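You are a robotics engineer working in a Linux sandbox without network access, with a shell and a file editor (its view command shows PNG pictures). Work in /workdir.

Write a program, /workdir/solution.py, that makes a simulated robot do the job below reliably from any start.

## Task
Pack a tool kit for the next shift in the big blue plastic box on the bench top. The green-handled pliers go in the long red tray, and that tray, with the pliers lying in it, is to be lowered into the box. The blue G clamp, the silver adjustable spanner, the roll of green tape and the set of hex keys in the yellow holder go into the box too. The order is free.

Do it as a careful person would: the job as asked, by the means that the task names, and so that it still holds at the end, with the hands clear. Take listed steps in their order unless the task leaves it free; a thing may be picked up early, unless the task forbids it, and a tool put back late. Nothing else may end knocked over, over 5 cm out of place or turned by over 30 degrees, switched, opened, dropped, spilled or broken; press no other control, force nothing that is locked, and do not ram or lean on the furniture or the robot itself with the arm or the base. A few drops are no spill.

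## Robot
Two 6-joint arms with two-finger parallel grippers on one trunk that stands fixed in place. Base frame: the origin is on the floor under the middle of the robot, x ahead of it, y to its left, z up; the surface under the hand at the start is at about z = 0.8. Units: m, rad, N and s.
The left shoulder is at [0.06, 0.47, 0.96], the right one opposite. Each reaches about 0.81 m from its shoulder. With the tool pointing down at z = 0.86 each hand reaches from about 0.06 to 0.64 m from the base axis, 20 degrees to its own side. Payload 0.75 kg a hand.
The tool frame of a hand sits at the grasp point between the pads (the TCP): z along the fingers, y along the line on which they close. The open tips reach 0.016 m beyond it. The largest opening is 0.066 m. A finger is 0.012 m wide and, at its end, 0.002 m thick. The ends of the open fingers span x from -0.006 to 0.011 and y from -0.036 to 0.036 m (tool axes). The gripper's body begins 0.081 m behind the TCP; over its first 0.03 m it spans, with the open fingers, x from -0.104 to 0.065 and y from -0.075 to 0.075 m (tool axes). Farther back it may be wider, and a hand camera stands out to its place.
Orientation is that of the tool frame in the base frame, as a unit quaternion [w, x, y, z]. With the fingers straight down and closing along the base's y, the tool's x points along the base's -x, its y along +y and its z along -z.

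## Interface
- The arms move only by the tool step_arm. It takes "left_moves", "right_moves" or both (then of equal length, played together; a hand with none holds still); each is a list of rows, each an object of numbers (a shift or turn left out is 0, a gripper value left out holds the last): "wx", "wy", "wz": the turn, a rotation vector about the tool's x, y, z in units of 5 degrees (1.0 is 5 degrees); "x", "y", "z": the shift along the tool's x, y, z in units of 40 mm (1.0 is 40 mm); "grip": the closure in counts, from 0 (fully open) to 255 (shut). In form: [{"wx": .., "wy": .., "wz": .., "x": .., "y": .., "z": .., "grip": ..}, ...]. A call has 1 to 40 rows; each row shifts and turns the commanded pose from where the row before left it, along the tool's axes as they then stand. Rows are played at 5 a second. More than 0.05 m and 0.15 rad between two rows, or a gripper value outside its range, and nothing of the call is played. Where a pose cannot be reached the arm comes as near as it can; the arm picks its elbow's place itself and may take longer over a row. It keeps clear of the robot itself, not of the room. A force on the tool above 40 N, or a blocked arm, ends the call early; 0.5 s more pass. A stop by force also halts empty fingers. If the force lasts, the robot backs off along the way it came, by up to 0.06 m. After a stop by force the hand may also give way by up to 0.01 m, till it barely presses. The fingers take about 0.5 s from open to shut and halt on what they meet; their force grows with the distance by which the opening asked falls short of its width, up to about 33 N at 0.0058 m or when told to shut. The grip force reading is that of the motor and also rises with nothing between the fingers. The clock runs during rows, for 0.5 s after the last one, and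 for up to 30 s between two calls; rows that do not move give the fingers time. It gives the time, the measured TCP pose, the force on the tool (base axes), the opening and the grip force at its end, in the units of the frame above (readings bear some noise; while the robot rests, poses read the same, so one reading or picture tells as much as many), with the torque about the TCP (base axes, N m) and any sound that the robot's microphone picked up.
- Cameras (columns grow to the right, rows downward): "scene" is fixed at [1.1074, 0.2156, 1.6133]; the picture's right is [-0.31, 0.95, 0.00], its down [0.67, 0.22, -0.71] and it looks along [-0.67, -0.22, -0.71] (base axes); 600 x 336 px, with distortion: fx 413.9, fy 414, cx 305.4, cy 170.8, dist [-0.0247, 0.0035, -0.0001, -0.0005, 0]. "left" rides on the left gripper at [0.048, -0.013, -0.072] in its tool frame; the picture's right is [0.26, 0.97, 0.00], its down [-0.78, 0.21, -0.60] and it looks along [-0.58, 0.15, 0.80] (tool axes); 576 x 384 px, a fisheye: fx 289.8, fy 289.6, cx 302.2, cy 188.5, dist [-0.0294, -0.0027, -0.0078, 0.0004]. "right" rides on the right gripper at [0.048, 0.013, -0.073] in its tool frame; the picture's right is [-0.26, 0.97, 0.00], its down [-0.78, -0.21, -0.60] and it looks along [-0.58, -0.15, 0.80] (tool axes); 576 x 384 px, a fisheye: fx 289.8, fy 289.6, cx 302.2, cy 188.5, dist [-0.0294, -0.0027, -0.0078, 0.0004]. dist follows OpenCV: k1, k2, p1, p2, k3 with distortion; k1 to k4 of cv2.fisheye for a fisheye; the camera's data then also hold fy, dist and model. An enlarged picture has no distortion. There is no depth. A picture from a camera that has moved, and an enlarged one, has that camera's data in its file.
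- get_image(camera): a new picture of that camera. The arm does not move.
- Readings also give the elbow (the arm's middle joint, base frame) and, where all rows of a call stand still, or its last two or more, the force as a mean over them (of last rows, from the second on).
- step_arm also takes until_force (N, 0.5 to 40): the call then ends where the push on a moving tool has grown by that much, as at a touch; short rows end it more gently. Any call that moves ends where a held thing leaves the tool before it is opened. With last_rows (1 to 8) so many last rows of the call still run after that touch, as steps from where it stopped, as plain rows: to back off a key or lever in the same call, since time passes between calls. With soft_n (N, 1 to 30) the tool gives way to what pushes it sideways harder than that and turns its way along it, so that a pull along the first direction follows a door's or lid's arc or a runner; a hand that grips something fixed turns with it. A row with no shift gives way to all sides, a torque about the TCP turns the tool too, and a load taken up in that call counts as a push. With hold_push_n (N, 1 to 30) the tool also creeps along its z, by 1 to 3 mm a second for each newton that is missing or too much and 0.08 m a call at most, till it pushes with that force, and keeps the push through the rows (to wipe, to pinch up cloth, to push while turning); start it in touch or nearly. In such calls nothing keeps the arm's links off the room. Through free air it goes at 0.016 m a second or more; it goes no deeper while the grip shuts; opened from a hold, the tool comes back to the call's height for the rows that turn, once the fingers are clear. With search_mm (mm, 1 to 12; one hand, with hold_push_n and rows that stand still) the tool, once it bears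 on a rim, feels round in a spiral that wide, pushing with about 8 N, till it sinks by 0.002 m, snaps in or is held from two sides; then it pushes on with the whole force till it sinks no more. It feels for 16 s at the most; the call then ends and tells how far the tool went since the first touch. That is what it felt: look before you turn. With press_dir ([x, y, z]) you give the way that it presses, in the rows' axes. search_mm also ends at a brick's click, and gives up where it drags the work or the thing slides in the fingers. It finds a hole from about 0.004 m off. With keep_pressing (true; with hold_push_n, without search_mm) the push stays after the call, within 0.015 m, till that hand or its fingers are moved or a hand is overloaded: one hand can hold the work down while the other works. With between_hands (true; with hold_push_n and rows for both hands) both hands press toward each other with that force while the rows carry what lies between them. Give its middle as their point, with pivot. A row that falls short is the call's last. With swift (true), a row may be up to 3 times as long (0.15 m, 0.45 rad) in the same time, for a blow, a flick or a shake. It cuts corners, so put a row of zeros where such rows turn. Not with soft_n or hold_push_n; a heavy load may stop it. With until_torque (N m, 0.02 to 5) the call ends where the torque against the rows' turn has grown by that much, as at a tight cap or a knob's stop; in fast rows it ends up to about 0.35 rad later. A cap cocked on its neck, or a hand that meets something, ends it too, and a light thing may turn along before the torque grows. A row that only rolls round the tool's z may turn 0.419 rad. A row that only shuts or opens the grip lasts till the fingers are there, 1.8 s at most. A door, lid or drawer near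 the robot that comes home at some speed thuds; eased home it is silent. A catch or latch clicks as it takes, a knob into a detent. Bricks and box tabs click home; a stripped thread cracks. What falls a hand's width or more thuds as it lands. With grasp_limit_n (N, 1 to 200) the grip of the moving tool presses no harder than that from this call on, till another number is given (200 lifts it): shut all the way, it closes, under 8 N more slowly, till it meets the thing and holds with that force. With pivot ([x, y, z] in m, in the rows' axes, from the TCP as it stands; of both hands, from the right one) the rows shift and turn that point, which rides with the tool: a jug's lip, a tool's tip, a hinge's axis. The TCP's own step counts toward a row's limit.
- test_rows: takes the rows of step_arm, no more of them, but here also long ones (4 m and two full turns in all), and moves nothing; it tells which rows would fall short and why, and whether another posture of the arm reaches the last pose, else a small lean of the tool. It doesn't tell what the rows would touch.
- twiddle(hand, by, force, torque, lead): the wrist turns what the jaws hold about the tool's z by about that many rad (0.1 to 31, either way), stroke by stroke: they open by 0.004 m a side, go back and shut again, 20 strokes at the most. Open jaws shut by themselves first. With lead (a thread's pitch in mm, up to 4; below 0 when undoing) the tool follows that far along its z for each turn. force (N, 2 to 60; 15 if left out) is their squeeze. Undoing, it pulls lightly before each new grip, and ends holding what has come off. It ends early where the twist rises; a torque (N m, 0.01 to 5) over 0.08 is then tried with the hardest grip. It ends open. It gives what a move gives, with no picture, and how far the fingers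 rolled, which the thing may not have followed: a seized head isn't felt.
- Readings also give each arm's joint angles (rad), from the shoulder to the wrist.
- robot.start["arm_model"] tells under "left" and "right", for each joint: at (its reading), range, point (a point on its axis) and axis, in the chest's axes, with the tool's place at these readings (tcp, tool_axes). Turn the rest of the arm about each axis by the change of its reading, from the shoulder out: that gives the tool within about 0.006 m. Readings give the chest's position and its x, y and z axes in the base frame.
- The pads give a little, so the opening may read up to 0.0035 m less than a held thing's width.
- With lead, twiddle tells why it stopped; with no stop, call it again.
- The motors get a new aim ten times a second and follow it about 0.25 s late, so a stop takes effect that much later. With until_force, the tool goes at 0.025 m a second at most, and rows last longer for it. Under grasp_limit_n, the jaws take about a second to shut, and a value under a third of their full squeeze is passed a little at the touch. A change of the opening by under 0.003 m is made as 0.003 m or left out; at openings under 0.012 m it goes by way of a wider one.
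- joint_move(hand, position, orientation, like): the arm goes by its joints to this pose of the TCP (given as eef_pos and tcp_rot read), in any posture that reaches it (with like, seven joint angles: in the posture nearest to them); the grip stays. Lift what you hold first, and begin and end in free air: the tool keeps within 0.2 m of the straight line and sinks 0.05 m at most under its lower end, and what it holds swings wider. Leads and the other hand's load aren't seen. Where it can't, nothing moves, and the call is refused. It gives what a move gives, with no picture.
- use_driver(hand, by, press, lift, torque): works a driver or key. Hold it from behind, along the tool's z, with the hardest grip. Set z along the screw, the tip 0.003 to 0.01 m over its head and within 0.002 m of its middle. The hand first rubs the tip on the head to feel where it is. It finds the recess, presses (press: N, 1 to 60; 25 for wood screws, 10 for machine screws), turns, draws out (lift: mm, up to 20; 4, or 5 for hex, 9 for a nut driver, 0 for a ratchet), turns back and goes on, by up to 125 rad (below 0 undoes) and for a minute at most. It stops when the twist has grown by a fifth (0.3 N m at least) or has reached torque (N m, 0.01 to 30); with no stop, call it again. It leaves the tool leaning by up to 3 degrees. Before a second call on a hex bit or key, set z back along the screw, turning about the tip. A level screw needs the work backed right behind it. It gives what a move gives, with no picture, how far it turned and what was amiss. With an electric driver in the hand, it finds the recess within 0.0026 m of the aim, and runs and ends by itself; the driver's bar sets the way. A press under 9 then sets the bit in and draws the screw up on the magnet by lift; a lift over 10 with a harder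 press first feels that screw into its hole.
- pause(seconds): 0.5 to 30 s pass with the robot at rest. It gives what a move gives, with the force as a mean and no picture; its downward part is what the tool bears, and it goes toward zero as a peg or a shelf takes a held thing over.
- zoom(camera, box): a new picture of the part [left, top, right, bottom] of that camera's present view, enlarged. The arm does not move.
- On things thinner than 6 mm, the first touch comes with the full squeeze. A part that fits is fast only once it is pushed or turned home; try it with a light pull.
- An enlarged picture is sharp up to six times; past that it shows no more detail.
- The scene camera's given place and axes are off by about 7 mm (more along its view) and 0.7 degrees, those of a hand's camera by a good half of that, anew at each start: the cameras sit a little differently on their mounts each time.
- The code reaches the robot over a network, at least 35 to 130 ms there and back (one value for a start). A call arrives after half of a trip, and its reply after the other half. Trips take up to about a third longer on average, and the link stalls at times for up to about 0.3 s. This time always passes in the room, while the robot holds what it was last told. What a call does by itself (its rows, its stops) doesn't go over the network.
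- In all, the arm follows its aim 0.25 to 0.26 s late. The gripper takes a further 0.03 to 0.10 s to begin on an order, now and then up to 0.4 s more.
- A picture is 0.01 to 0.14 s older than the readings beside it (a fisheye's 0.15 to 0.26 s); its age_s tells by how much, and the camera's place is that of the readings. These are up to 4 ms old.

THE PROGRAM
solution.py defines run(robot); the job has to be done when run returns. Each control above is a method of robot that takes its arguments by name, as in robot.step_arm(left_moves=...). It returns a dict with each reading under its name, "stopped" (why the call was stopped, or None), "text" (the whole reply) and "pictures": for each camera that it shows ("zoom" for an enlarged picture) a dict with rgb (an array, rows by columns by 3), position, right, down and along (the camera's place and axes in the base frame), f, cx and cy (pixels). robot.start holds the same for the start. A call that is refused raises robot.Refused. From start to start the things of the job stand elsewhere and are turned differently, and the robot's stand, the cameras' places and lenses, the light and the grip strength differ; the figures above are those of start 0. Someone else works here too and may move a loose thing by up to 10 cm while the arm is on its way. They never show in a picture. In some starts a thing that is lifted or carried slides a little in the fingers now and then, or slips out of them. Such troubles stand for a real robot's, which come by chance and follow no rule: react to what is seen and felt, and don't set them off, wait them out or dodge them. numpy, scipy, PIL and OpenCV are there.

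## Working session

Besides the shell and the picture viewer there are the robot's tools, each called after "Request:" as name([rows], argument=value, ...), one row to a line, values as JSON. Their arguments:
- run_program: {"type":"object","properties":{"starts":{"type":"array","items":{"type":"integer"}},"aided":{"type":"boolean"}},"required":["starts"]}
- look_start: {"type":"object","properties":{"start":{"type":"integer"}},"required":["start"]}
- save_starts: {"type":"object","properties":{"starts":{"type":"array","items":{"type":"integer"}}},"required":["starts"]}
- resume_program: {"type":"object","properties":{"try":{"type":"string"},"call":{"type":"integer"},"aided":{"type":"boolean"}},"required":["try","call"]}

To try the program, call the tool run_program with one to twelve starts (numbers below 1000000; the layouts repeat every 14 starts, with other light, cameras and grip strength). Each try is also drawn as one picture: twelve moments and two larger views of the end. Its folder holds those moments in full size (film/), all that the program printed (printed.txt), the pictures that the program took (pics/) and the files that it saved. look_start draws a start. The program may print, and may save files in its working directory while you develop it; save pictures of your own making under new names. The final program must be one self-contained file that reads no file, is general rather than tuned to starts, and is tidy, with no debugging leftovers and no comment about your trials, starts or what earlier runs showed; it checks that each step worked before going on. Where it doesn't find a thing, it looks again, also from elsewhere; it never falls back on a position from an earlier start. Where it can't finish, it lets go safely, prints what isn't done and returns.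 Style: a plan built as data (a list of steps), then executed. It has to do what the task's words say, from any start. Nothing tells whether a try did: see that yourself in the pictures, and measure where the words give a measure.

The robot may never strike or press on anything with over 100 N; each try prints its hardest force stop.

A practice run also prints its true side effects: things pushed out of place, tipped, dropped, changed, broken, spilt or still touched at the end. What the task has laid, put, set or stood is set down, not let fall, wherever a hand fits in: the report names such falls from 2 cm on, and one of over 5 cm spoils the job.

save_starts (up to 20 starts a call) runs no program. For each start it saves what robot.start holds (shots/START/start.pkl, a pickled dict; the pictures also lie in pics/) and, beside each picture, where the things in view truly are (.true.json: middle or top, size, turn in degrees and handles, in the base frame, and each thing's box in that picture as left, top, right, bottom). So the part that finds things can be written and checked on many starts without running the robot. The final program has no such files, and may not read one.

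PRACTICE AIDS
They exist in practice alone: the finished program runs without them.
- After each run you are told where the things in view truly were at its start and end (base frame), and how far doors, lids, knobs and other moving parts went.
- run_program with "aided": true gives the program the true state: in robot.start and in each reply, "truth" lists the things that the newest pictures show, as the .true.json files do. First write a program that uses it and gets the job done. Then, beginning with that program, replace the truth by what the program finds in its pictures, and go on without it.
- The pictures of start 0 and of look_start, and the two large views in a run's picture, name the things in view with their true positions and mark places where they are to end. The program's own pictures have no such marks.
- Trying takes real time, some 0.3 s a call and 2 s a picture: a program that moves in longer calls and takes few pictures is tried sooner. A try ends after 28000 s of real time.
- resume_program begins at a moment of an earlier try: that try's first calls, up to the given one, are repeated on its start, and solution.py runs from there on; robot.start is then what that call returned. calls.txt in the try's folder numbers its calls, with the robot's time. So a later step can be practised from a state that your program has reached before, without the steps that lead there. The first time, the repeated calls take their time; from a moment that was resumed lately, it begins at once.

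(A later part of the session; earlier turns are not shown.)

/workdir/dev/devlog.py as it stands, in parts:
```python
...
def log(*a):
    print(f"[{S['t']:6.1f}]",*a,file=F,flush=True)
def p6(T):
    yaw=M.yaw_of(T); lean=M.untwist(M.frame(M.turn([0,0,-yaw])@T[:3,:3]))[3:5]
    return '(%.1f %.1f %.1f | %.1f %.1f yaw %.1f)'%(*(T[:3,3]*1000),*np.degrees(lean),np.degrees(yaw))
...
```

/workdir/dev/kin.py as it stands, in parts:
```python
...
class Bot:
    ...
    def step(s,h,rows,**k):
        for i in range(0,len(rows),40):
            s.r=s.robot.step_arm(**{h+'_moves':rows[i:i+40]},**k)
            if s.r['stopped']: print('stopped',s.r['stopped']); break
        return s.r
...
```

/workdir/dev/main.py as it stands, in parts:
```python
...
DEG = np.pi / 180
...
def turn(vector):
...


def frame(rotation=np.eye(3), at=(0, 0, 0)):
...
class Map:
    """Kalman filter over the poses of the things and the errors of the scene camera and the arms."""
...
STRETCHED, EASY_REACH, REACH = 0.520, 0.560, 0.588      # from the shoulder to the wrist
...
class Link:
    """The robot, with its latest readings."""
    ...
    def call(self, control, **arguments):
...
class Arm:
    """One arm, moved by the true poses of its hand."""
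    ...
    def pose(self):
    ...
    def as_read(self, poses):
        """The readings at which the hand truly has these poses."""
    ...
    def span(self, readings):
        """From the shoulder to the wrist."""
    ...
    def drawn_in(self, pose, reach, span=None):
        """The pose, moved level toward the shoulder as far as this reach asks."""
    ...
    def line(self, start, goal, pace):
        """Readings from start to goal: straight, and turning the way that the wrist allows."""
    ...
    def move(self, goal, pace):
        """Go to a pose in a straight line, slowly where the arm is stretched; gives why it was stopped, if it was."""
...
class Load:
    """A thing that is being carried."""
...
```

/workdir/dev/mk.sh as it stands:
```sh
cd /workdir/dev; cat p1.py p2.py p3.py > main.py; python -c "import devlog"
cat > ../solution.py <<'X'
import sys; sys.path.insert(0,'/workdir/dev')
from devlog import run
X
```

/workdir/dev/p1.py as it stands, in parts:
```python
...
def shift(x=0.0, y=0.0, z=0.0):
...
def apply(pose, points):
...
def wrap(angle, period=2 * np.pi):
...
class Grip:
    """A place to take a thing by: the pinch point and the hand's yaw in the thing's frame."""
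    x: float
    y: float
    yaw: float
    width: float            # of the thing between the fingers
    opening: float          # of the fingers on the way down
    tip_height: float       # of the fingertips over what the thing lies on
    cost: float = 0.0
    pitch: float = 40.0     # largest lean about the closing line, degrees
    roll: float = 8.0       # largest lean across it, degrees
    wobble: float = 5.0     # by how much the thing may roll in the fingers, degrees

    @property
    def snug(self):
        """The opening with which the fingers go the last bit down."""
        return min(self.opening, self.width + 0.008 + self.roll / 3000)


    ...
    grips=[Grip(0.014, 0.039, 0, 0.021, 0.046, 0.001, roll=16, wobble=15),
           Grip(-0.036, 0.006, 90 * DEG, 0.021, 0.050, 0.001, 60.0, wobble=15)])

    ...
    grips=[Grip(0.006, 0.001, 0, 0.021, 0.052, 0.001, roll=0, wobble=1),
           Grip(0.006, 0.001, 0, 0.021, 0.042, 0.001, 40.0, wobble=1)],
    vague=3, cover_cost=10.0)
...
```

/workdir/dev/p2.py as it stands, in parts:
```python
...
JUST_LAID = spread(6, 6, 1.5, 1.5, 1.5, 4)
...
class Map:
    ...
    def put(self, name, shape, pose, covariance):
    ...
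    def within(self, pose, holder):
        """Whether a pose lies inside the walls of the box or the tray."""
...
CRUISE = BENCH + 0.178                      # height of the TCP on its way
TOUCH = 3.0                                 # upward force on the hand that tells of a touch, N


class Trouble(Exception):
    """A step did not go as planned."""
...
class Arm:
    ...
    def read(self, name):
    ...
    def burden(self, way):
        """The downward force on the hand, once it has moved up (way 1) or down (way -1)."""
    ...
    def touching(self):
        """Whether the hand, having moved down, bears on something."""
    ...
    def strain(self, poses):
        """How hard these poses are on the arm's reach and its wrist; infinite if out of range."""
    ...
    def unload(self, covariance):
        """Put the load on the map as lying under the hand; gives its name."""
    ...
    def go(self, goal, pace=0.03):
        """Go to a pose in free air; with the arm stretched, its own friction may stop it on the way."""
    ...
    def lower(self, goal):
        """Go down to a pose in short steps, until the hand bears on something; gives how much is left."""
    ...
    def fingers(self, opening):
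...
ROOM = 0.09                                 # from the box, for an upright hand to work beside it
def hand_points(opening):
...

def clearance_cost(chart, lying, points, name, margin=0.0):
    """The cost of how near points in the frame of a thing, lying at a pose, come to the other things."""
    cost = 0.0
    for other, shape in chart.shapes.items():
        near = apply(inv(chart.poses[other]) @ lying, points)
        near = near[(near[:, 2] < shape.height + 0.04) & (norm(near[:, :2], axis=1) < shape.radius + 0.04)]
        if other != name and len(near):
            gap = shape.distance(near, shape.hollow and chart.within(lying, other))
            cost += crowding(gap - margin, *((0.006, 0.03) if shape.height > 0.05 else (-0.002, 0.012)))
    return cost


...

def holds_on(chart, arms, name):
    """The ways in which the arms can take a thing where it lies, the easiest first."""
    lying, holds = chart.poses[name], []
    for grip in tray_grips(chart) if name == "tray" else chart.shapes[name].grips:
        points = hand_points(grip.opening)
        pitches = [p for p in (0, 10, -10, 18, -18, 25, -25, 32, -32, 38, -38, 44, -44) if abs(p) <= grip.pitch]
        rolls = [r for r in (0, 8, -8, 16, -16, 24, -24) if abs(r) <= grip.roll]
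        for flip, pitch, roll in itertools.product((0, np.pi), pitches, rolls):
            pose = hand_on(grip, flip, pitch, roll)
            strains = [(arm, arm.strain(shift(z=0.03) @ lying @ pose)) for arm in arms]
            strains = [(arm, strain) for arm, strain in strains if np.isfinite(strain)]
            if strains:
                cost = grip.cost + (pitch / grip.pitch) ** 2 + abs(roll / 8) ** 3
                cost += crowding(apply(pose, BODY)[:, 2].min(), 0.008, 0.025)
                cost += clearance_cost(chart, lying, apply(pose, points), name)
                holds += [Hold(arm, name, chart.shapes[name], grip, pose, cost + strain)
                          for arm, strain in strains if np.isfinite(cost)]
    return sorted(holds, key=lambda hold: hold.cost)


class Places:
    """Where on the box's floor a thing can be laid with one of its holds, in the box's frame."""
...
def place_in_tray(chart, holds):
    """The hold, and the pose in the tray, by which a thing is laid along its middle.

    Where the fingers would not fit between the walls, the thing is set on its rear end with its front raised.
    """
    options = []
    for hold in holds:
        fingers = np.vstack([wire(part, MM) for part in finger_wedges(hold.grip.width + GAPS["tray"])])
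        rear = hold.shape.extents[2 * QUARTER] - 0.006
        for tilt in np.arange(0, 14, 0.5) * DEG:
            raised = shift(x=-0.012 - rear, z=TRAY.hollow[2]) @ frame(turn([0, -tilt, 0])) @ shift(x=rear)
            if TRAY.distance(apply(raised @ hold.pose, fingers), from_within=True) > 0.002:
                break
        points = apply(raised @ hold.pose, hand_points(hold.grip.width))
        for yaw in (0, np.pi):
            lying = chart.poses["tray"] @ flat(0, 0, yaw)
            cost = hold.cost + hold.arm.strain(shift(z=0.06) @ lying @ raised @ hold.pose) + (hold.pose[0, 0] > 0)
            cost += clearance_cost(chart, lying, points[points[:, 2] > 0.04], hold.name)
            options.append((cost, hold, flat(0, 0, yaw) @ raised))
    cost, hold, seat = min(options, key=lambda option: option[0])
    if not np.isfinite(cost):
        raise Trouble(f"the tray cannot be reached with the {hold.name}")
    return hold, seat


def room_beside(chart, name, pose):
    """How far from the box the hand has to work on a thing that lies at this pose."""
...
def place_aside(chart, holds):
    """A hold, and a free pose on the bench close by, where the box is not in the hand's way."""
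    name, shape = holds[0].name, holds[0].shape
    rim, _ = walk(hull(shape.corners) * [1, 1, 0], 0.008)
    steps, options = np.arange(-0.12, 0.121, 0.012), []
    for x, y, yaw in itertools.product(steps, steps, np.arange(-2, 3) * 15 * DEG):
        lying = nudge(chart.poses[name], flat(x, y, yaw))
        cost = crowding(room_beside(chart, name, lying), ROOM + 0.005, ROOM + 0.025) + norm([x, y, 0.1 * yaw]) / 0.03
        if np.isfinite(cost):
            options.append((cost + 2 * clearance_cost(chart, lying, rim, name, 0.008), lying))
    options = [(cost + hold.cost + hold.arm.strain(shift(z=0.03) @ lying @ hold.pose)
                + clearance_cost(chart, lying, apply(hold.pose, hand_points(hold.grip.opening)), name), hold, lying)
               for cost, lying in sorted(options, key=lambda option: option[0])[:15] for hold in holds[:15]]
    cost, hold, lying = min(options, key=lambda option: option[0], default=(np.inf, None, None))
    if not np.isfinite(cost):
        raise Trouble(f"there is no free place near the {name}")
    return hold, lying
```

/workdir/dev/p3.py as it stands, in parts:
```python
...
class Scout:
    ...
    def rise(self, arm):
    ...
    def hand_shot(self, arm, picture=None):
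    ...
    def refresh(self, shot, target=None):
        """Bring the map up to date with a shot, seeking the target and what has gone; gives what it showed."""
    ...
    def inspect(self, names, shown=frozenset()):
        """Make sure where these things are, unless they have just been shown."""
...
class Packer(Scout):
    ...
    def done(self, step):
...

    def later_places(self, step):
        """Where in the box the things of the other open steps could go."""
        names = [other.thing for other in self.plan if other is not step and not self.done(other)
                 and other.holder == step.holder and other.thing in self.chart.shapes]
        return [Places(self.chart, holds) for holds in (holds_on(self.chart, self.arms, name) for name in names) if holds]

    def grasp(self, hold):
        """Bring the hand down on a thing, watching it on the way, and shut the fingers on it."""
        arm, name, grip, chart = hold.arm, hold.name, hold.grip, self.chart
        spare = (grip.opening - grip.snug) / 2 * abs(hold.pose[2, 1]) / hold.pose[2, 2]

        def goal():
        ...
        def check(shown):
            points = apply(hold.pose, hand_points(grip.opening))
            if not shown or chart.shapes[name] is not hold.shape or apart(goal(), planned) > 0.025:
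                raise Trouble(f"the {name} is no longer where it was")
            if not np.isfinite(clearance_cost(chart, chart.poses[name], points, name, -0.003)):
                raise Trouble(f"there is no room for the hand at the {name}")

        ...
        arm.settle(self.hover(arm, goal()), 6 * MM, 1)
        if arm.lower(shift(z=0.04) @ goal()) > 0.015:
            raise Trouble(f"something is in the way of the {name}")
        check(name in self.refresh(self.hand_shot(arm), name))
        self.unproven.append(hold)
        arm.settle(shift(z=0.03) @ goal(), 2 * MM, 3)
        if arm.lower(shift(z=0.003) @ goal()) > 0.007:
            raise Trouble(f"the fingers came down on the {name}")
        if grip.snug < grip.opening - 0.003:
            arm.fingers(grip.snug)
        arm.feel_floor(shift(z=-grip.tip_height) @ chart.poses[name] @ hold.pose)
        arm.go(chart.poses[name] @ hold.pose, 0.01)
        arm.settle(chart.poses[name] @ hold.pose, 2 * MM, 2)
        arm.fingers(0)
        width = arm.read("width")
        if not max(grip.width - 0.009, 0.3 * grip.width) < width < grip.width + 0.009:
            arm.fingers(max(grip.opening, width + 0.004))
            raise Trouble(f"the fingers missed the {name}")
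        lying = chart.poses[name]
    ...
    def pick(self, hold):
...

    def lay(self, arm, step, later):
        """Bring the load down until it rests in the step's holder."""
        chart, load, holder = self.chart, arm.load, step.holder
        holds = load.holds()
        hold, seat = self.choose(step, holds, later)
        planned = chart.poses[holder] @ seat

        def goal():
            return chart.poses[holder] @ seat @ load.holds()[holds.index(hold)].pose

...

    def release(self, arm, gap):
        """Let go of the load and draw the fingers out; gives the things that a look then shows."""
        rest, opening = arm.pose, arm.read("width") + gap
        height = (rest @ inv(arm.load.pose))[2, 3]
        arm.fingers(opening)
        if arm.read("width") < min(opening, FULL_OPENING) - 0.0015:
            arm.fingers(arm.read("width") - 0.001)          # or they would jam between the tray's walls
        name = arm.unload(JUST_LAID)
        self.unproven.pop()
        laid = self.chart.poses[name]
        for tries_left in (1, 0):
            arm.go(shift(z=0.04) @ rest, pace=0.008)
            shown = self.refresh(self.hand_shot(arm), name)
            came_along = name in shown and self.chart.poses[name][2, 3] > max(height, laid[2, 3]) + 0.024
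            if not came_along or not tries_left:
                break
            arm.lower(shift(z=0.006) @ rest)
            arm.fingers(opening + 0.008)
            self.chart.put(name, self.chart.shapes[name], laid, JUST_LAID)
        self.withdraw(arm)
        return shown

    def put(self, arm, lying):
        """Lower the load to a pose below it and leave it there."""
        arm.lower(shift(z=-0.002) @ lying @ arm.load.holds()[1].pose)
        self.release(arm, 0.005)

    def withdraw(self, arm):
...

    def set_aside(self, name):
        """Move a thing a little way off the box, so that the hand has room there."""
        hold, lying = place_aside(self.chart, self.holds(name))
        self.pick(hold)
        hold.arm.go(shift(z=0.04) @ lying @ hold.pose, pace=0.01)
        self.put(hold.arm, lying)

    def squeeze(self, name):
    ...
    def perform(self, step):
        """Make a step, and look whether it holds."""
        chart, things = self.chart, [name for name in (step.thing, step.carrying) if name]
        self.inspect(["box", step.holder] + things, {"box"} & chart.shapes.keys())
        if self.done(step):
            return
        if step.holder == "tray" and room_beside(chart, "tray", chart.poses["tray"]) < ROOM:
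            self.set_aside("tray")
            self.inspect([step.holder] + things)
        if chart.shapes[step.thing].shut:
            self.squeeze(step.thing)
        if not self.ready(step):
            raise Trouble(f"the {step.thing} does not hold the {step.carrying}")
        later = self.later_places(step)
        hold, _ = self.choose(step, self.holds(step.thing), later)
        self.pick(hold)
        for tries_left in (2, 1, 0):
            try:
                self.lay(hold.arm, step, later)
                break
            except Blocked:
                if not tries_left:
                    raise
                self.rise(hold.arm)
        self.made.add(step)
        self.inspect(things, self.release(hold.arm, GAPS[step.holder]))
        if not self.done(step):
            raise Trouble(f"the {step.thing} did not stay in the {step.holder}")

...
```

```bash
cd /workdir/dev && sed -n 292,372p p2.py; echo ------; cat devlog.py; echo -----; cat sm.sh tr.sh lg.sh; echo ----; cat plan2.py; cat w4.py
```

```text
        readings = self.as_read(poses)
        length = norm(self.span(readings), axis=-1)
        *_, roll, pitch, yaw = np.moveaxis(self.joints(readings), -1, 0)
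        bent = np.arccos(-np.sin(pitch))
        turned = np.abs(yaw) + 0.5 * np.abs(roll)
        cost = 5 * ramp(length, 0.515, REACH) ** 4 + ramp(turned, 60 * DEG, 140 * DEG) ** 2 + ramp(bent, 1.8, 2.1)
        possible = (0.17 < length) & (length < REACH) & (turned < 140 * DEG) & (0.4 < bent) & (bent < 2.1)
        return np.where(possible, cost, np.inf)

    def drawn_in(self, pose, reach, span=None):
        """The pose, moved level toward the shoulder as far as this reach asks."""
        span = self.span(self.as_read(pose)) if span is None else span
        excess = max(0, 1 - np.sqrt(max(reach ** 2 - span[2] ** 2, 0)) / norm(span[:2]))
        return shift(*(-excess * span[:2])) @ pose

    def line(self, start, goal, pace):
        """Readings from start to goal: straight, and turning the way that the wrist allows."""
        ends = []
        for reading in (start, goal):
            heading = np.arctan2(*self.span(reading)[1::-1])
            yaw = heading + wrap(yaw_of(reading) - heading)
            ends.append(np.r_[untwist(frame(turn([0, 0, -yaw]) @ reading[:3, :3], reading[:3, 3])), yaw])
        change = ends[1] - ends[0]
        count = int(max(norm(change[:3]) / pace, norm(change[3:]) / (4 * pace))) + 1
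        between = [ends[0] + change * share for share in np.arange(1, count + 1) / count]
        between = [frame(turn([0, 0, p[6]]) @ turn(p[3:6]), p[:3]) for p in between]
        reach = np.clip(max(norm(self.span(start)), norm(self.span(goal))), EASY_REACH, REACH + 0.003)
        return [self.drawn_in(reading, reach, self.span(reading)) for reading in between]

    def play(self, rows):
        """Play rows; gives why they were stopped, if they were."""
        for first in range(0, len(rows), 40):
            before = self.reading
            reply = self.link.call("step_arm", **{self.side + "_moves": rows[first:first + 40]})
            moved = untwist(inv(before) @ self.reading)
            self.chart.loosen(self.side, spread(3, 3, 3, 1.3, 1.3, 1.3) * (norm(moved[:3]) / 0.3 + norm(moved[3:]) / 1.5))
            if reply["stopped"]:
                return reply["stopped"]
        return None

    def aims(self, path):
        """The commands that lead the soft joints along a path of readings, beginning with the present one."""
        weight = np.array([0, 0, -self.load.weight if self.load else 0])
        idle = [IDLE + self.torques(reading, weight, np.cross(weight, WRIST * reading[:3, 2])) for reading in path]
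        joints = self.joints(np.array(path))
        shares = [(self.effort - idle[0]) / self.friction(path[0])]
        limits = np.clip(shares[0], -1.5, -0.95), np.clip(shares[0], 0.95, 1.5)
        for change in np.diff(joints, axis=0):
            shares.append(np.clip(shares[-1] + 600 * change, *limits))
        return joints + GIVE * (np.array(idle) + np.array(shares) * [self.friction(reading) for reading in path])

    def move(self, goal, pace):
        """Go to a pose in a straight line, slowly where the arm is stretched; gives why it was stopped, if it was."""
        aims, rows = self.aims([self.reading] + self.line(self.reading, self.as_read(goal), pace)), []
        for before, after in zip(aims, aims[1:]):
            step = untwist(UPRIGHT @ inv(self.reading_at(before)) @ self.reading_at(after) @ UPRIGHT)
            swing = np.abs(after - before)[1:3].max() / np.interp(after[2], (0.75, 1.0), (0.025, 0.12))
            parts = int(max(norm(step[:3]) / 0.045, norm(step[3:]) / 0.14, swing)) + 1
            rows += [dict(zip(ROW_KEYS, (step / parts / ROW_UNITS).tolist()))] * parts
        stopped = self.play(rows + [{}] * 2)
        self.check_grip()
        return stopped

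    def check_grip(self):
        if self.load and self.read("width") < 0.4 * self.load.width:
            raise Trouble(f"the {self.unload(LEVEL)} slipped out of the fingers")

    def unload(self, covariance):
        """Put the load on the map as lying under the hand; gives its name."""
        load, chart, self.load = self.load, self.chart, None
        lying = self.pose @ inv(load.holds()[1].pose)
        lying[2, 3] = BENCH
        lying = flat(*lying[:2, 3], yaw_of(lying), chart.level(load.hold.name, lying))
        chart.put(load.hold.name, load.hold.shape, lying, covariance)
        for name, (shape, pose) in load.contents.items():
            chart.put(name, shape, lying @ pose, covariance)
        return load.hold.name

    def go(self, goal, pace=0.03):
        """Go to a pose in free air; with the arm stretched, its own friction may stop it on the way."""
        for slower in range(1, 7):
------
"""Development harness: logs what main.py does, with overlays, and compares with the truth when aided."""
import sys,time,os,pickle,traceback
import numpy as np, cv2
import main as M
from numpy.linalg import inv,norm
np.set_printoptions(suppress=True,linewidth=200,precision=1)
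NAMES={'parts tote':'box','pin tray':'tray','pliers':'pliers','g clamp':'clamp','adjustable spanner':'spanner','insulating tape':'tape','hex key set':'hex keys','oil bottle':'bottle'}
S=dict(n=0,truth={},t=0,views=[],job=None,calls=0)
F=None
def log(*a):
    print(f"[{S['t']:6.1f}]",*a,file=F,flush=True)
def p6(T):
    yaw=M.yaw_of(T); lean=M.untwist(M.frame(M.turn([0,0,-yaw])@T[:3,:3]))[3:5]
    return '(%.1f %.1f %.1f | %.1f %.1f yaw %.1f)'%(*(T[:3,3]*1000),*np.degrees(lean),np.degrees(yaw))
def wrap(obj,name,after=None,before=None):
    f=getattr(obj,name)
    def g(*a,**k):
        if before: before(*a,**k)
        r=f(*a,**k)
        if after: after(r,*a,**k)
        return r
    setattr(obj,name,g)
def flush():
    for v in S['views']:
        cv2.imwrite(f'ov/{v.number:03d}.jpg',v.draw,[cv2.IMWRITE_JPEG_QUALITY,88])
    S['views']=S['views'][-6:]
def draw(view,colour,contour,m,label,col):
    if not hasattr(view,'draw'): return
    eye=inv(m.pose)[:3,3]; pts,ways=contour(eye,max(.003,5*norm(eye)/view.f))
    uv=view.pixels(M.apply(m.pose,pts))
    for u in uv:
        if np.isfinite(u).all() and abs(u).max()<2000: cv2.circle(view.draw,(int(round(u[0])),int(round(u[1]))),1,col,-1)
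    c=np.clip(np.median(uv,0),[0,12],[480,370]); cv2.putText(view.draw,label,(int(c[0]),int(c[1])),0,.4,col,1)
def install(robot):
    global F
    F=open('log.txt','w'); os.makedirs('ov',exist_ok=True); os.makedirs('shots',exist_ok=True)
    def truth(r):
        for t in r.get('truth') or []:
            if t['name'] in NAMES: S['truth'][NAMES[t['name']]]=t
    truth(robot.start)
    def view_init(r,v,pic,*a,**k):
        v.number=S['n']; S['n']+=1; v.draw=np.ascontiguousarray(pic['rgb'][...,::-1]); S['views'].append(v)
        cv2.putText(v.draw,str(v.number),(4,16),0,.6,(0,255,255),2)
    wrap(M.View,'__init__',view_init)
    def called(r,link,control,**k):
        S['t']=r.get('t',S['t']); truth(r); S['calls']+=1
        if control=='step_arm':
            for side in M.SIDES:
                rows=k.get(side+'_moves')
                if rows:
                    o={a:b for a,b in k.items() if 'moves' not in a}
                    S['line']=f"   #{S['calls']} {side[0]}{len(rows)} F {np.array(r[side+'_contact_force']).round().astype(int)} w {r[side+'_width']*1000:.1f}"+(' STOP '+r['stopped'].replace('the force on the tool changed by as much as was asked; the commanded pose now lies on the row','').replace("'s line, as far along as the tool got",'guard') if r['stopped'] else '')
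                    if 'grip' in rows[0]: log(S['line'],'grip %.0f'%rows[0]['grip'],'gf %.1f'%r[side+'_gripper_force'])
            extra=[l for l in r['text'].split('\n') if l and not l.startswith(('t:','left_','right_','chest','left joints','right joints'))]
            extra=[l for l in extra if 'as was asked' not in l and 'stops so far' not in l and 'passed its limit' not in l and 'hardest press' not in l]
            if extra: log('   TEXT',extra)
    wrap(M.Link,'call',called)
    def moved(r,arm,goal,*a,**k):
        poses=[goal]
        d=M.untwist(inv(poses[-1])@arm.pose)
        log(S['line'],f"-> {p6(poses[-1])} miss {(arm.pose[:3,3]-poses[-1][:3,3])*1000} {np.degrees(norm(d[3:])):.1f} L{1000*norm(arm.span(arm.reading)):.0f} b{arm.burden(-1):.1f}/{arm.burden(1):.1f}")
    wrap(M.Arm,'move',moved)
    fit=M.fit
    def fit2(view,colour,contour,*a,**k):
        m=fit(view,colour,contour,*a,**k); S['last']=(view,colour,contour,m); return m
    M.fit=fit2
    def err(chart,name):
        t=S['truth'].get(name)
        if not t: return ''
        P=chart.poses[name]; c=P[:3,3]+(P[:3,1]*-.0075 if name=='pliers' else 0); per=chart.shapes[name].period
        return 'err %s yaw %.1f'%((c-[*t['centre'][:2],t['foot_top_z'][0]])*1000,np.degrees(M.wrap(M.yaw_of(P)-np.radians(t['yaw']),per)) if per else 0)
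    def tracked(r,chart,shot,name):
        m=r[0]
        if m.in_view>.1:
            draw(*S['last'][:3],m,f'{name} {m.support:.2f}',(0,255,0) if r[1] else (0,0,255))
            log(f"  v{shot.view.number} {shot.sensor} track {name} {m.support:.2f}/{m.in_view:.2f} {'ok' if r[1] else 'FAIL'} {p6(chart.poses[name])} {err(chart,name)}")
    wrap(M.Map,'track',tracked)
    def sought(r,chart,shot,name,area):
        log(f"  v{shot.view.number} {shot.sensor} seek {name}",[f'{m.support:.2f}/{m.in_view:.2f}@{((chart.camera(shot)@m.pose)[:2,3]*1000).round()}' for s,m in r[:3]])
        for s,m in r[:1]: draw(shot.view,s.colour,s.contour,m,f'{name}? {m.score:.2f}',(255,0,255))
    wrap(M.Map,'seek',sought)
    wrap(M.Map,'adopt',lambda r,chart,shot,name,*a:log(f"  v{shot.view.number} adopt {name} {p6(chart.poses[name])} {err(chart,name)}"))
    def shot_done(r,job,*a,**k):
        if r is None: return
        v=r.view; e=cv2.Canny((v.blind*255).astype(np.uint8),50,100)>0; v.draw[e]=(255,255,0)
        loads={a.side:(a.load.hold.name,a.load.pose,M.SHAPES[a.load.hold.name].index(a.load.hold.shape),a.read('width')) for a in job.arms if a.load}
        pickle.dump(dict(pic=v.picture,white=v.white,blind=np.packbits(v.blind>0),sensor=r.sensor,anchor=r.anchor,mount=r.mount,poses=job.chart.poses,cov=job.chart.covariance,shapes={n:M.SHAPES[n].index(s) for n,s in job.chart.shapes.items()},loads=loads,truth=dict(S['truth']),widths={a.side:a.read('width') for a in job.arms}),open(f'shots/{v.number:03d}.pkl','wb'))
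        flush()
    wrap(M.Scout,'hand_shot',shot_done); wrap(M.Scout,'scene_shot',shot_done)
    def loaded(m,job,arm,view):
        draw(*S['last'][:3],m,f'held {m.support:.2f}',(0,255,255))
        log(f"  v{view.number} held {m.support:.2f}/{m.in_view:.2f} in hand {p6(inv(arm.load.pose))} world {p6(arm.pose@inv(arm.load.pose))}")
    wrap(M.Scout,'measure_load',loaded)
    wrap(M.Packer,'grasp',before=lambda job,h:log(f"PICK {h.name} {h.arm.side} cost {h.cost:.2f} hand {p6(h.pose)} armerr {np.degrees(M.untwist(job.chart.poses[h.arm.side])[3:])} {job.chart.poses[h.arm.side][:3,3]*1000}"))
    wrap(M.Arm,'feel_floor',lambda r,arm,pose:log('  FLOOR dz %.1f b %.1f'%(1000*(arm.chart.poses[arm.side][2,3]-S['z']),arm.burden(-1))),before=lambda arm,pose:S.update(z=arm.chart.poses[arm.side][2,3]))
    wrap(M.Packer,'lay',before=lambda job,*a:log("LAY"))
    wrap(M.Packer,'choose',lambda r,job,step,holds,later:log("CHOSE",step.thing,holds.index(r[0]),p6(r[1]),'L %.0f'%(1000*norm(r[0].arm.span(r[0].arm.as_read(M.shift(z=.14)@job.chart.poses[step.holder]@r[1]@r[0].pose))))))
    wrap(M.Packer,'set_aside',before=lambda job,n:log('ASIDE',n))
    wrap(M.Packer,'review',before=lambda job:log("REVIEW"))
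    wrap(M.Scout,'find',before=lambda job,n:log("FIND",n,'cpu %.0f'%time.process_time()))
    wrap(M.Trouble,'__init__',before=lambda t,*a:log("TROUBLE",*a))
def run(robot):
    install(robot)
    try: M.run(robot)
    except Exception:
        traceback.print_exc(); log(traceback.format_exc())
    flush(); log('END cpu %.0f calls %d views %d'%(time.process_time(),S['calls'],S['n']))
-----
# sm.sh RUN [from to]
awk -v a=${2:-0} -v b=${3:-99999} '{t=substr($0,2,6)+0} t>=a&&t<=b' /workdir/runs/$1/log.txt | sed "s/'hardest press[^']*',\? \?//" | grep -v "TEXT \[\]" | grep "FLOOR\|PICK\|held\|TROUBLE\|STOP\|REVIEW\|ASIDE\|END\|TEXT\|Error\|grip 255" | sed 's/armerr.*//; s/stopped in //; s/the force on the tool //; s/world.*|/w/; s/(the readings.*//; s/; the commanded.*//; s/  */ /g' | cut -c1-125
for r in "$@"; do echo "== $r"; grep "TROUBLE\|STOP\|ASIDE\|END\|Error" /workdir/runs/$r/log.txt | grep -v "guard" | sed 's/armerr.*//; s/stopped in //; s/the force on the tool //' | cut -c1-170; done
# lg.sh RUN from to [pattern to drop]
awk -v a=$2 -v b=$3 '{t=substr($0,2,6)+0} t>=a&&t<=b' /workdir/runs/$1/log.txt | grep -v "hardest press.*N.\]$\|stops so far\|${4:-track\|seek}" | sed 's/stopped in //; s/the force on the tool //; s/(the readings.*measured one//; s/ (right hand)//; s/ (left hand)//' | cut -c1-175
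----
from plan import *
ims=[]; import os; ASIDE=os.environ.get("ASIDE")
for s in (map(int,sys.argv[1:]) if sys.argv[1:] else range(14)):
    job=setup(s); c=job.chart; out=[]; t=time.process_time()
    for step in PLAN:
        try:
            for n in ([step.holder] if step.holder=='tray' else ['clamp'] if step.thing=='tray' and ASIDE else []):
                if room_beside(c,n,c.poses[n])<ROOM:
                    h,P=place_aside(c,holds_on(c,job.arms,n)); out.append(f'ASIDE {n} {desc(h)} {((P-c.poses[n])[:2,3]*1000).round()} {np.degrees(wrap(yaw_of(P)-yaw_of(c.poses[n]))):.0f}'); c.poses[n]=P
            hold,seat=job.choose(step,holds_on(c,job.arms,step.thing),job.later_places(step))
        except Trouble as e: out.append(str(e)); continue
        new=c.poses[step.holder]@flat(*seat[:2,3],yaw_of(seat),.003 if step.holder=='tray' else .005)
        P=new@hold.pose
        gap=BOX.distance(apply(inv(c.poses['box'])@P,hand_points(hold.grip.width+.012)),step.holder=='box')
        out.append(f"{step.thing[:4]}: {desc(hold)} L{norm(hold.arm.span(c.poses[step.thing]@hold.pose))*1000:.0f}/{norm(hold.arm.span(shift(z=.14)@P))*1000:.0f} b{gap*1000:.0f}")
        if step.carrying: c.poses['pliers']=new@inv(c.poses['tray'])@c.poses['pliers']
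        c.poses[step.thing]=new; job.made.add(step)
    print(s,' | '.join(out),all(map(job.done,PLAN)),'%.0fs'%(time.process_time()-t))
    im=np.full((300,240,3),255,np.uint8)
    for n in c.shapes:
        for part in c.shapes[n].parts:
            p=hull(apply(shift(*-c.poses['box'][:3,3])@c.poses[n],part)); cv2.polylines(im,[np.c_[120-p[:,1]*650,150-p[:,0]*650].astype(np.int32)],True,(0,0,0))
    ims.append(im)
tile(ims,7,f't{sys.argv[1]}.png')
from plan import *
for s in map(int,sys.argv[1:]):
    job=setup(s); c=job.chart
    hs=holds_on(c,job.arms,'clamp'); sp=[h for h in hs if h.grip.yaw==0]; sd=[h for h in hs if h.grip.yaw!=0]
    print(s,'spine room %.0f'%(1000*room_beside(c,'clamp',c.poses['clamp'])),len(sp),[desc(h) for h in sp[:4]],'| side',[desc(h) for h in sd[:2]])
    if sp:
        P=Places(c,sp); print('    places',len(P.costs),P.costs.min() if len(P.costs) else None)
    try:
        h,P=place_aside(c,hs); print('    ASIDE',desc(h),((P-c.poses['clamp'])[:2,3]*1000).round(),np.degrees(wrap(yaw_of(P)-yaw_of(c.poses['clamp']))).round())
    except Trouble as e: print(e)
```

```bash
cd /workdir/dev && cp p1.py p1.bak && cp p2.py p2.bak && cp p3.py p3.bak && python - <<'E'
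import re
def sub(f,a,b,n=1):
    s=open(f).read(); assert s.count(a)==n,(f,a,s.count(a)); open(f,'w').write(s.replace(a,b))
sub('p1.py','''    wobble: float = 5.0     # by how much the thing may roll in the fingers, degrees
''','''    wobble: float = 5.0     # by how much the thing may roll in the fingers, degrees
    firm: bool = True       # or a makeshift, for where no firm grip can be had
''')
sub('p1.py','0.021, 0.050, 0.001, 60.0, wobble=15)','0.021, 0.050, 0.001, wobble=15, firm=False)')
sub('p1.py','0.021, 0.042, 0.001, 40.0, wobble=1)','0.021, 0.042, 0.001, wobble=1, firm=False)')
sub('p2.py','''def clearance_cost(chart, lying, points, name, margin=0.0):
    """The cost of how near points in the frame of a thing, lying at a pose, come to the other things."""
    cost = 0.0
    for other, shape in chart.shapes.items():
        near = apply(inv(chart.poses[other]) @ lying, points)
        near = near[(near[:, 2] < shape.height + 0.04) & (norm(near[:, :2], axis=1) < shape.radius + 0.04)]
        if other != name and len(near):
''','''def clearance_cost(chart, lying, points, ignored, margin=0.0):
    """The cost of how near points in the frame of a thing, lying at a pose, come to the things not ignored."""
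    cost = 0.0
    for other, shape in chart.shapes.items():
        near = apply(inv(chart.poses[other]) @ lying, points)
        near = near[(near[:, 2] < shape.height + 0.04) & (norm(near[:, :2], axis=1) < shape.radius + 0.04)]
        if other not in ignored and len(near):
''')
sub('p2.py','''def holds_on(chart, arms, name):
    """The ways in which the arms can take a thing where it lies, the easiest first."""
''','''def holds_on(chart, arms, name, ignored=()):
    """The ways in which the arms can take a thing where it lies, the easiest first; the firm ones, if there are any."""
''')
sub('p2.py','clearance_cost(chart, lying, apply(pose, points), name)','clearance_cost(chart, lying, apply(pose, points), {name, *ignored})')
sub('p2.py','''    return sorted(holds, key=lambda hold: hold.cost)


class Places''','''    return sorted([hold for hold in holds if hold.grip.firm] or holds, key=lambda hold: hold.cost)


class Places''')
sub('p2.py','points[points[:, 2] > 0.04], hold.name)','points[points[:, 2] > 0.04], {hold.name})')
sub('p2.py','clearance_cost(chart, lying, rim, name, 0.008)','clearance_cost(chart, lying, rim, {name}, 0.008)')
sub('p2.py','''    options = [(cost + hold.cost + hold.arm.strain(shift(z=0.03) @ lying @ hold.pose)
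                + clearance_cost(chart, lying, apply(hold.pose, hand_points(hold.grip.opening)), name), hold, lying)
''','''    options = [(cost + hold.cost + hold.arm.strain(shift(z=0.03) @ lying @ hold.pose)
                + clearance_cost(chart, lying, apply(hold.pose, hand_points(hold.grip.opening)), {name}), hold, lying)
''')
sub('p2.py','''    if not np.isfinite(cost):
        raise Trouble(f"there is no free place near the {name}")
    return hold, lying
''','''    return (hold, lying) if np.isfinite(cost) else None
''')
sub('p2.py','''"""A hold, and a free pose on the bench close by, where the box is not in the hand's way."""''','''"""A hold, and a free pose on the bench close by, where the box is not in the hand's way; or None."""''')
sub('p3.py','clearance_cost(chart, chart.poses[name], points, name, -0.003)','clearance_cost(chart, chart.poses[name], points, {name}, -0.003)')
sub('p3.py','''    def later_places(self, step):
        """Where in the box the things of the other open steps could go."""
        names = [other.thing for other in self.plan if other is not step and not self.done(other)
                 and other.holder == step.holder and other.thing in self.chart.shapes]
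        return [Places(self.chart, holds) for holds in (holds_on(self.chart, self.arms, name) for name in names) if holds]
''','''    def later_places(self, step):
        """Where in the box the things of the other open steps could go."""
        places = []
        for other in self.plan:
            if other != step and other.holder == step.holder and other.thing in self.chart.shapes and not self.done(other):
                holds = holds_on(self.chart, self.arms, other.thing)
                if not holds or not holds[0].grip.firm:
                    holds = holds_on(self.chart, self.arms, other.thing, ignored={"box"})
                places += [Places(self.chart, holds)] if holds else []
        return places
''')
sub('p3.py','''    def set_aside(self, name):
        """Move a thing a little way off the box, so that the hand has room there."""
        hold, lying = place_aside(self.chart, self.holds(name))
        self.pick(hold)
        hold.arm.go(shift(z=0.04) @ lying @ hold.pose, pace=0.01)
        self.put(hold.arm, lying)
''','''    def make_room(self, name):
        """If a thing lies too near the box for the hand to work there, move it a little way off; tells if it did."""
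        cramped = 0 < room_beside(self.chart, name, self.chart.poses[name]) < ROOM
        choice = cramped and place_aside(self.chart, self.holds(name))
        if choice:
            hold, lying = choice
            self.pick(hold)
            hold.arm.go(shift(z=0.04) @ lying @ hold.pose, pace=0.01)
            self.put(hold.arm, lying)
        return bool(choice)
''')
sub('p3.py','''        if step.holder == "tray" and room_beside(chart, "tray", chart.poses["tray"]) < ROOM:
            self.set_aside("tray")
            self.inspect([step.holder] + things)
        if chart.shapes[step.thing].shut:
''','''        if step.holder == "tray" and self.make_room("tray"):
            self.inspect([step.holder] + things)
        if not self.holds(step.thing)[0].grip.firm and self.make_room(step.thing):
            self.inspect(things)
        if chart.shapes[step.thing].shut:
''')
sub('p3.py','''        self.pick(hold)
        for tries_left in (2, 1, 0):
''','''        self.pick(hold)
        self.lift(hold.arm)
        for tries_left in (2, 1, 0):
''')
sub('p3.py','''    def lay(self, arm, step, later):
''','''    def lift(self, arm):
        """Raise the load to the height of its way, and make sure that it is not sliding out of the fingers."""
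        load = arm.load
        self.rise(arm)
        self.hand_shot(arm)
        if arm.read("width") < min(load.width, load.hold.grip.width) - 0.0025 and not self.chart.within(load.origin, "box"):
            raise Trouble(f"the {load.hold.name} is sliding out of the fingers")

    def lay(self, arm, step, later):
''')
sub('p3.py','''        if grip.snug < grip.opening - 0.003:
            arm.fingers(grip.snug)
''','''        if arm.touching():
            arm.go(shift(z=0.003) @ arm.pose, 0.01)
        if grip.snug < grip.opening - 0.003:
            arm.fingers(grip.snug)
''')
sub('devlog.py',"wrap(M.Packer,'set_aside',before=lambda job,n:log('ASIDE',n))","wrap(M,'place_aside',lambda r,chart,holds:log('ASIDE',holds[0].name,r and p6(r[1])))")
E
sh lg.sh 021_start15 150 260 | grep -n "STOP\|TROUBLE\|grip" | head -30; grep -n "#17[0-9] \|#18[0-5] " ../runs/021_start15/log.txt | cut -c1-190
```

```text
2:[ 152.1]    #98 l2 F [0 0 5] w 47.3 grip 255 gf 27.1
4:[ 154.3] TROUBLE the pliers slipped out of the fingers
6:[ 158.6]    #101 l2 F [ 3  0 -9] w 66.0 grip 0 gf 0.0
11:[ 163.4]    #105 l2 F [-13   3  -2] w 66.0 grip 0 gf 0.0
44:[ 208.6]    #143 l2 F [ 0 -2  8] w 54.7 grip 43 gf 0.1
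49:[ 214.0]    #147 l2 F [ 2  0 -5] w 47.3 grip 255 gf 27.0
75:[ 250.8]    #177 l2 F [-2  0  4] w 51.3 grip 57 gf 0.2
254:[ 245.6]    #172 l4 F [2 0 4] w 47.3 -> (507.9 395.9 868.1 | -0.3 -7.6 yaw 21.1) miss [ 0.2  0.4 -0.2] 0.4 L459 b1.7/-10.8
255:[ 247.0]    #173 l4 F [2 0 5] w 47.3 -> (507.9 396.2 855.1 | -0.4 -7.5 yaw 21.2) miss [ 1.1  0.4 -0.3] 0.4 L458 b1.8/-10.8
256:[ 248.4]    #174 l4 F [0 0 5] w 47.3 -> (507.9 396.5 842.2 | -0.4 -7.4 yaw 21.2) miss [-0.2 -1.1  0.6] 0.3 L453 b0.1/-12.5
258:[ 250.8]    #177 l2 F [-2  0  4] w 51.3 grip 57 gf 0.2
259:[ 253.0]    #178 l8 F [  0   0 -12] w 51.3 -> (507.6 395.5 882.5 | -0.5 -7.6 yaw 21.1) miss [-1.3 -0.1 -3.8] 0.3 L460 b15.0/2.4
265:[ 259.9]    #181 l9 F [  2   0 -13] w 51.3 -> (506.4 395.3 978.0 | -0.7 -7.6 yaw 21.4) miss [-0.8  0.1 -1.3] 0.4 L495 b15.8/3.2
266:[ 261.2]    #182 l2 F [  1   0 -11] w 66.0 grip 0 gf 0.1
268:[ 263.2]    #183 l7 F [16 -3 -3] w 66.0 -> (411.2 408.9 993.0 | 0.0 0.0 yaw -9.9) miss [-2.  -0.1 -0.3] 0.6 L437 b16.5/3.2
```

```bash
cd /workdir/dev && python - <<'E'
def sub(f,a,b,n=1):
    s=open(f).read(); assert s.count(a)==n,(f,a,s.count(a)); open(f,'w').write(s.replace(a,b))
s=open('p3.py').read()
a=s.index('    def release(self, arm, gap):'); b=s.index('    def put(self, arm, lying):')
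s=s[:a]+'''    def release(self, arm, gap):
        """Let go of the load and draw the fingers out; gives the things that a look then shows."""
        chart, rest, opening = self.chart, arm.pose, arm.read("width") + gap
        height = (rest @ inv(arm.load.pose))[2, 3]
        arm.fingers(opening)
        if arm.read("width") < min(opening, FULL_OPENING) - 0.0015:
            arm.fingers(arm.read("width") - 0.001)          # or they would jam between the tray's walls
        name = arm.unload(JUST_LAID)
        self.unproven.pop()
        laid = chart.poses[name]
        for tries_left in (2, 1, 0):
            arm.go(shift(z=0.04) @ rest, pace=0.008)
            burdened = arm.burden(1) > HANGING
            shown = self.refresh(self.hand_shot(arm), name)
            came_along = chart.poses[name][2, 3] > max(height, laid[2, 3]) + 0.024 if name in shown else burdened
            if not came_along or not tries_left:
                break
            arm.lower(rest)
            arm.go(shift(z=-0.004) @ arm.pose, pace=0.01)   # this frees a fingertip that has caught on an edge
            if tries_left == 1:
                arm.fingers(opening + 0.008)
            chart.put(name, chart.shapes[name], laid, JUST_LAID)
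        self.withdraw(arm)
        return shown

'''+s[b:]
open('p3.py','w').write(s)
sub('p2.py','''TOUCH = 3.0                                 # upward force on the hand that tells of a touch, N
''','''TOUCH = 3.0                                 # upward force on the hand that tells of a touch, N
HANGING = 1.8                               # downward force that tells of something hanging on it, N
''')
E
grep -n "#26[6-9] \|#27[0-9] " ../runs/021_start24/log.txt | sed 's/stopped in //; s/the force on the tool //; s/(the readings.*measured one//' | cut -c1-230; grep -n "#29[1-9] " ../runs/020_start13/log.txt | sed 's/stopped in //; s/the force on the tool //; s/(the readings.*measured one//' | cut -c1-230; sed -n 266,273p ../runs/021_start24/calls.txt | cut -c1-200
```

```text
384:[ 381.3]    #266 r33 F [-18 -26 -14] w 20.9 -> (362.4 29.8 993.9 | 16.4 5.3 yaw -0.9) miss [-0.2  0.3  6.9] 0.8 L588 b4.2/-7.7
394:[ 384.7]    #270 r14 F [-18 -25 -12] w 20.9 STOP row 5 (right hand): passed its limit at 40 N  -> (362.3 27.8 991.7 | 23.7 2.9 yaw -0.7) miss [ -0.2   5.2 -13.5] 9.2 L582 b3.8/-8.2
395:[ 386.1]    #271 r13 F [-16 -23 -10] w 20.9 STOP row 4 (right hand): passed its limit at 40 N  -> (362.3 27.8 991.7 | 23.7 2.9 yaw -0.7) miss [ -0.2   3.5 -33.3] 9.8 L576 b4.8/-7.2
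396:[ 387.6]    #272 r12 F [-12 -17  -9] w 20.9 STOP row 5 (right hand): passed its limit at 40 N  -> (362.3 27.8 991.7 | 23.7 2.9 yaw -0.7) miss [ -0.4   1.2 -51.9] 10.6 L571 b7.0/-4.9
397:[ 389.0]    #273 r12 F [-15 -21  -8] w 20.9 STOP row 5 (right hand): passed its limit at 40 N  -> (362.3 27.8 991.7 | 23.7 2.9 yaw -0.7) miss [ -2.1  -0.2 -59.6] 10.9 L568 b4.8/-7.1
398:[ 390.5]    #274 r14 F [-14 -20  -8] w 20.9 STOP row 5 (right hand): passed its limit at 40 N  -> (362.3 27.8 991.7 | 23.7 2.9 yaw -0.7) miss [ -2.5  -2.8 -63. ] 10.9 L565 b5.1/-6.9
399:[ 392.0]    #275 r17 F [-17 -21  -7] w 20.9 STOP row 5 (right hand): passed its limit at 40 N  -> (362.3 27.8 991.7 | 23.7 2.9 yaw -0.7) miss [ -3.5  -4.6 -69.1] 11.5 L563 b3.7/-8.3
401:[ 393.4]    #276 r10 F [-14 -19  -7] w 20.9 STOP row 5 (right hand): passed its limit at 40 N  -> (340.7 -1.6 997.9 | 13.0 7.0 yaw -1.7) miss [ 13.5  17.5 -76.5] 1.9 L561 b5.1/-6.9
402:[ 396.9]    #277 r14 F [11 15 -5] w 20.9 -> (340.7 -1.6 997.9 | 13.0 7.0 yaw -1.7) miss [-0.5 -0.6  2.2] 0.6 L558 b19.9/7.7
403:[ 401.7]    #278 r21 F [15 14 -3] w 20.9 -> (364.9 -198.2 1008.2 | 7.8 -0.5 yaw -80.0) miss [-1.7  1.5  0.2] 0.3 L452 b20.9/7.7
404:[ 403.1]    #279 r4 F [2 2 2] w 20.9 -> (363.3 -196.7 997.9 | 7.7 -0.3 yaw -80.1) miss [ 0.4 -1.4  2.2] 0.5 L446 b4.9/-8.3
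444:[ 419.0]    #291 r4 F [ 7  8 -8] w 34.0 -> (520.9 17.1 825.6 | -7.4 -37.9 yaw 74.9) miss [-0.3 -0.4 -0.3] 0.6 L546 b13.5/1.6
445:[ 420.1]    #292 r2 F [ 8  6 -2] w 21.4 grip 255 gf 27.7
446:[ 422.3]    #293 r8 F [  8   7 -19] w 20.4 -> (520.7 16.7 865.7 | -7.9 -37.6 yaw 75.6) miss [ -2.6  -3.3 -18.4] 2.1 L548 b23.7/11.7
450:[ 425.5]    #296 r11 F [5 4 0] w 20.4 STOP row 3 (right hand): passed its limit at 40 N  -> (507.7 3.1 978.0 | -6.5 -36.2 yaw 74.7) miss [   9.     8.6 -130.5] 1.0 L549 b6.5/-5.5
452:[ 426.8]    #297 r12 F [-1 -1  2] w 20.4 STOP row 4 (right hand): passed its limit at 40 N  -> (505.0 0.5 978.9 | -6.0 -35.3 yaw 74.6) miss [   8.8    8.3 -130.3] 1.1 L548 b3.6/-8.3
454:[ 428.1]    #298 r4 F [1 1 5] w 20.6 -> (513.8 8.8 833.9 | -5.5 -34.4 yaw 74.7) miss [ 2.5  2.9 13.6] 1.5 L547 b0.9/-11.0
455:[ 429.7]    #299 r5 F [2 4 8] w 20.7 -> (513.8 8.8 819.2 | -5.5 -34.4 yaw 74.7) miss [ 4.2  6.5 21.3] 2.9 L547 b-3.6/-15.5
266 381.3 s step_arm
267 381.4 s zoom
268 382.6 s pause
269 382.8 s get_image
270 384.7 s step_arm
271 386.1 s step_arm
272 387.6 s step_arm
273 389.0 s step_arm
```

```bash
cd /workdir/dev && python - <<'E'
def sub(f,a,b,n=1):
    s=open(f).read(); assert s.count(a)==n,(f,a,s.count(a)); open(f,'w').write(s.replace(a,b))
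sub('p2.py','''    def aims(self, path):
''','''    def in_turns(self, path):
        """The path, with shoulder and elbow taking turns where their friction together would read as a blow."""
        joints, readings = self.joints(np.array(path)), path[:1]
        for reading, before, after in zip(path, joints, joints[1:]):
            stations = [after]
            if self.load and (after - before)[1:3].min() > 0.002 and norm(self.span(reading)) > STRETCHED + 0.02:
                steps = np.linspace(before, after, int((after - before)[2] / 0.075) + 2)
                folding = (steps[1] - steps[0])[2] * np.array([0, 0, 1, 0, -1, 0])
                legs = [leg for a, b in zip(steps, steps[1:]) for leg in ((a, b - folding), (b - folding, b))]
                stations = np.vstack([np.linspace(*leg, 4)[1:] for leg in legs])
            readings += map(self.reading_at, stations)
        return readings

    def aims(self, path):
''')
sub('p2.py','''            shares.append(np.clip(shares[-1] + 600 * change, *limits))
''','''            shares.append(np.clip(shares[-1] + 600 * change, *limits) * (np.abs(change) > 1e-9))
''')
sub('p2.py','''        aims, rows = self.aims([self.reading] + self.line(self.reading, self.as_read(goal), pace)), []
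''','''        path = self.in_turns([self.reading] + self.line(self.reading, self.as_read(goal), pace))
        aims, rows = self.aims(path), []
''')
E
sh mk.sh; cat > ../solution.py <<'E'
import sys; sys.path.insert(0,'/workdir/dev')
import pickle, numpy as np
from main import *
import main as M
def run(robot):
    np.set_printoptions(suppress=True,precision=1,linewidth=200)
    link=Link(robot); link.readings=pickle.load(open('/workdir/shots/24/start.pkl','rb'))
    arm=Arm('right',link,Map()); link.call('pause',seconds=.5)
    arm.load=Load(None,None,0.0209,None,{},7.0)
    start=arm.pose
    def go(g,pace=.03):
        s=arm.move(g,pace); print(s and s[:40], (arm.pose[:3,3]-g[:3,3])*1000, 'L%.0f'%(1000*norm(arm.span(arm.reading))), arm.read('contact_force'), 't',link.readings['t'])
    goal=start@frame(turn([7*DEG,-2*DEG,0]))
    print('L goal',norm(arm.span(goal)))
    go(goal); go(goal); go(start)
    g=arm.drawn_in(start,0.53); go(g,.02); go(start,.02); go(shift(z=-.06)@start,.02); go(arm.drawn_in(start,.56),.015)
E
cd /workdir; ASIDE= python dev/w4.py 0 2>&1 | tail -3
```

```text
    def __init__(s,k): s.start=pickle.load(open(f'../shots/{k}/start.pkl','rb'))
                                           ~~~~^^^^^^^^^^^^^^^^^^^^^^^^^^^^^^^^
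FileNotFoundError: [Errno 2] No such file or directory: '../shots/0/start.pkl'
```

Request:
resume_program(try="021_start24", call=269, aided=true)

```text
start 24: the program ran to its end; ended at 404 s after 8 calls; force stops 3, the hardest at 40 N; side effects: g clamp is still touched; picture: runs/024_start24/film.png
truly, at the start (base frame, m): pliers middle [0.373, 0.433, 0.808], turned 167.0 degrees; pin tray middle [0.435, 0.293, 0.812], turned -179.0 degrees; parts tote middle [0.49, 0.05, 0.86], turned -90.0 degrees; g clamp middle [0.408, -0.197, 0.813], turned 10.0 degrees; adjustable spanner middle [0.376, -0.387, 0.808], turned -32.0 degrees; insulating tape middle [0.652, -0.157, 0.809], turned 179.0 degrees; hex key set middle [0.689, 0.27, 0.814], turned -3.0 degrees
truly, at the end (base frame, m): pliers middle [0.55, 0.141, 0.816], turned 180.0 degrees; pin tray middle [0.541, 0.133, 0.816], turned 180.0 degrees; parts tote middle [0.49, 0.05, 0.86], turned -90.0 degrees; g clamp middle [0.347, 0.033, 0.962], turned 94.0 degrees; adjustable spanner middle [0.399, 0.032, 0.812], turned 92.0 degrees; insulating tape middle [0.652, -0.157, 0.809], turned 179.0 degrees; hex key set middle [0.689, 0.27, 0.814], turned -3.0 degrees
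L goal 0.5636011544784117
stopped in row 5 (right hand): the force [-1.6 -1.3 -0.5] L587 [-12.9, -18.4, -9.7] t 385.4
stopped in row 4 (right hand): the force [-2.1 -2.3 -5.3] L587 [-13.2, -18.4, -10.5] t 386.8
None [0.9 1.3 3.6] L588 [3.4, 4.1, 2.3] t 388.1
stopped in row 5 (right hand): the force [36.4 49.1 -0.6] L587 [-3.9, -5.3, -5.2] t 389.9
None [-0.5  1.  -1.8] L587 [8.4, 12.4, 1.4] t 391.1
None [-1.9 -0.1 -6.6] L566 [8.5, 10.9, -0.4] t 396.7
None [-0.4 -1.  -3.4] L560 [8.3, 12.3, -3.7] t 404.3
```

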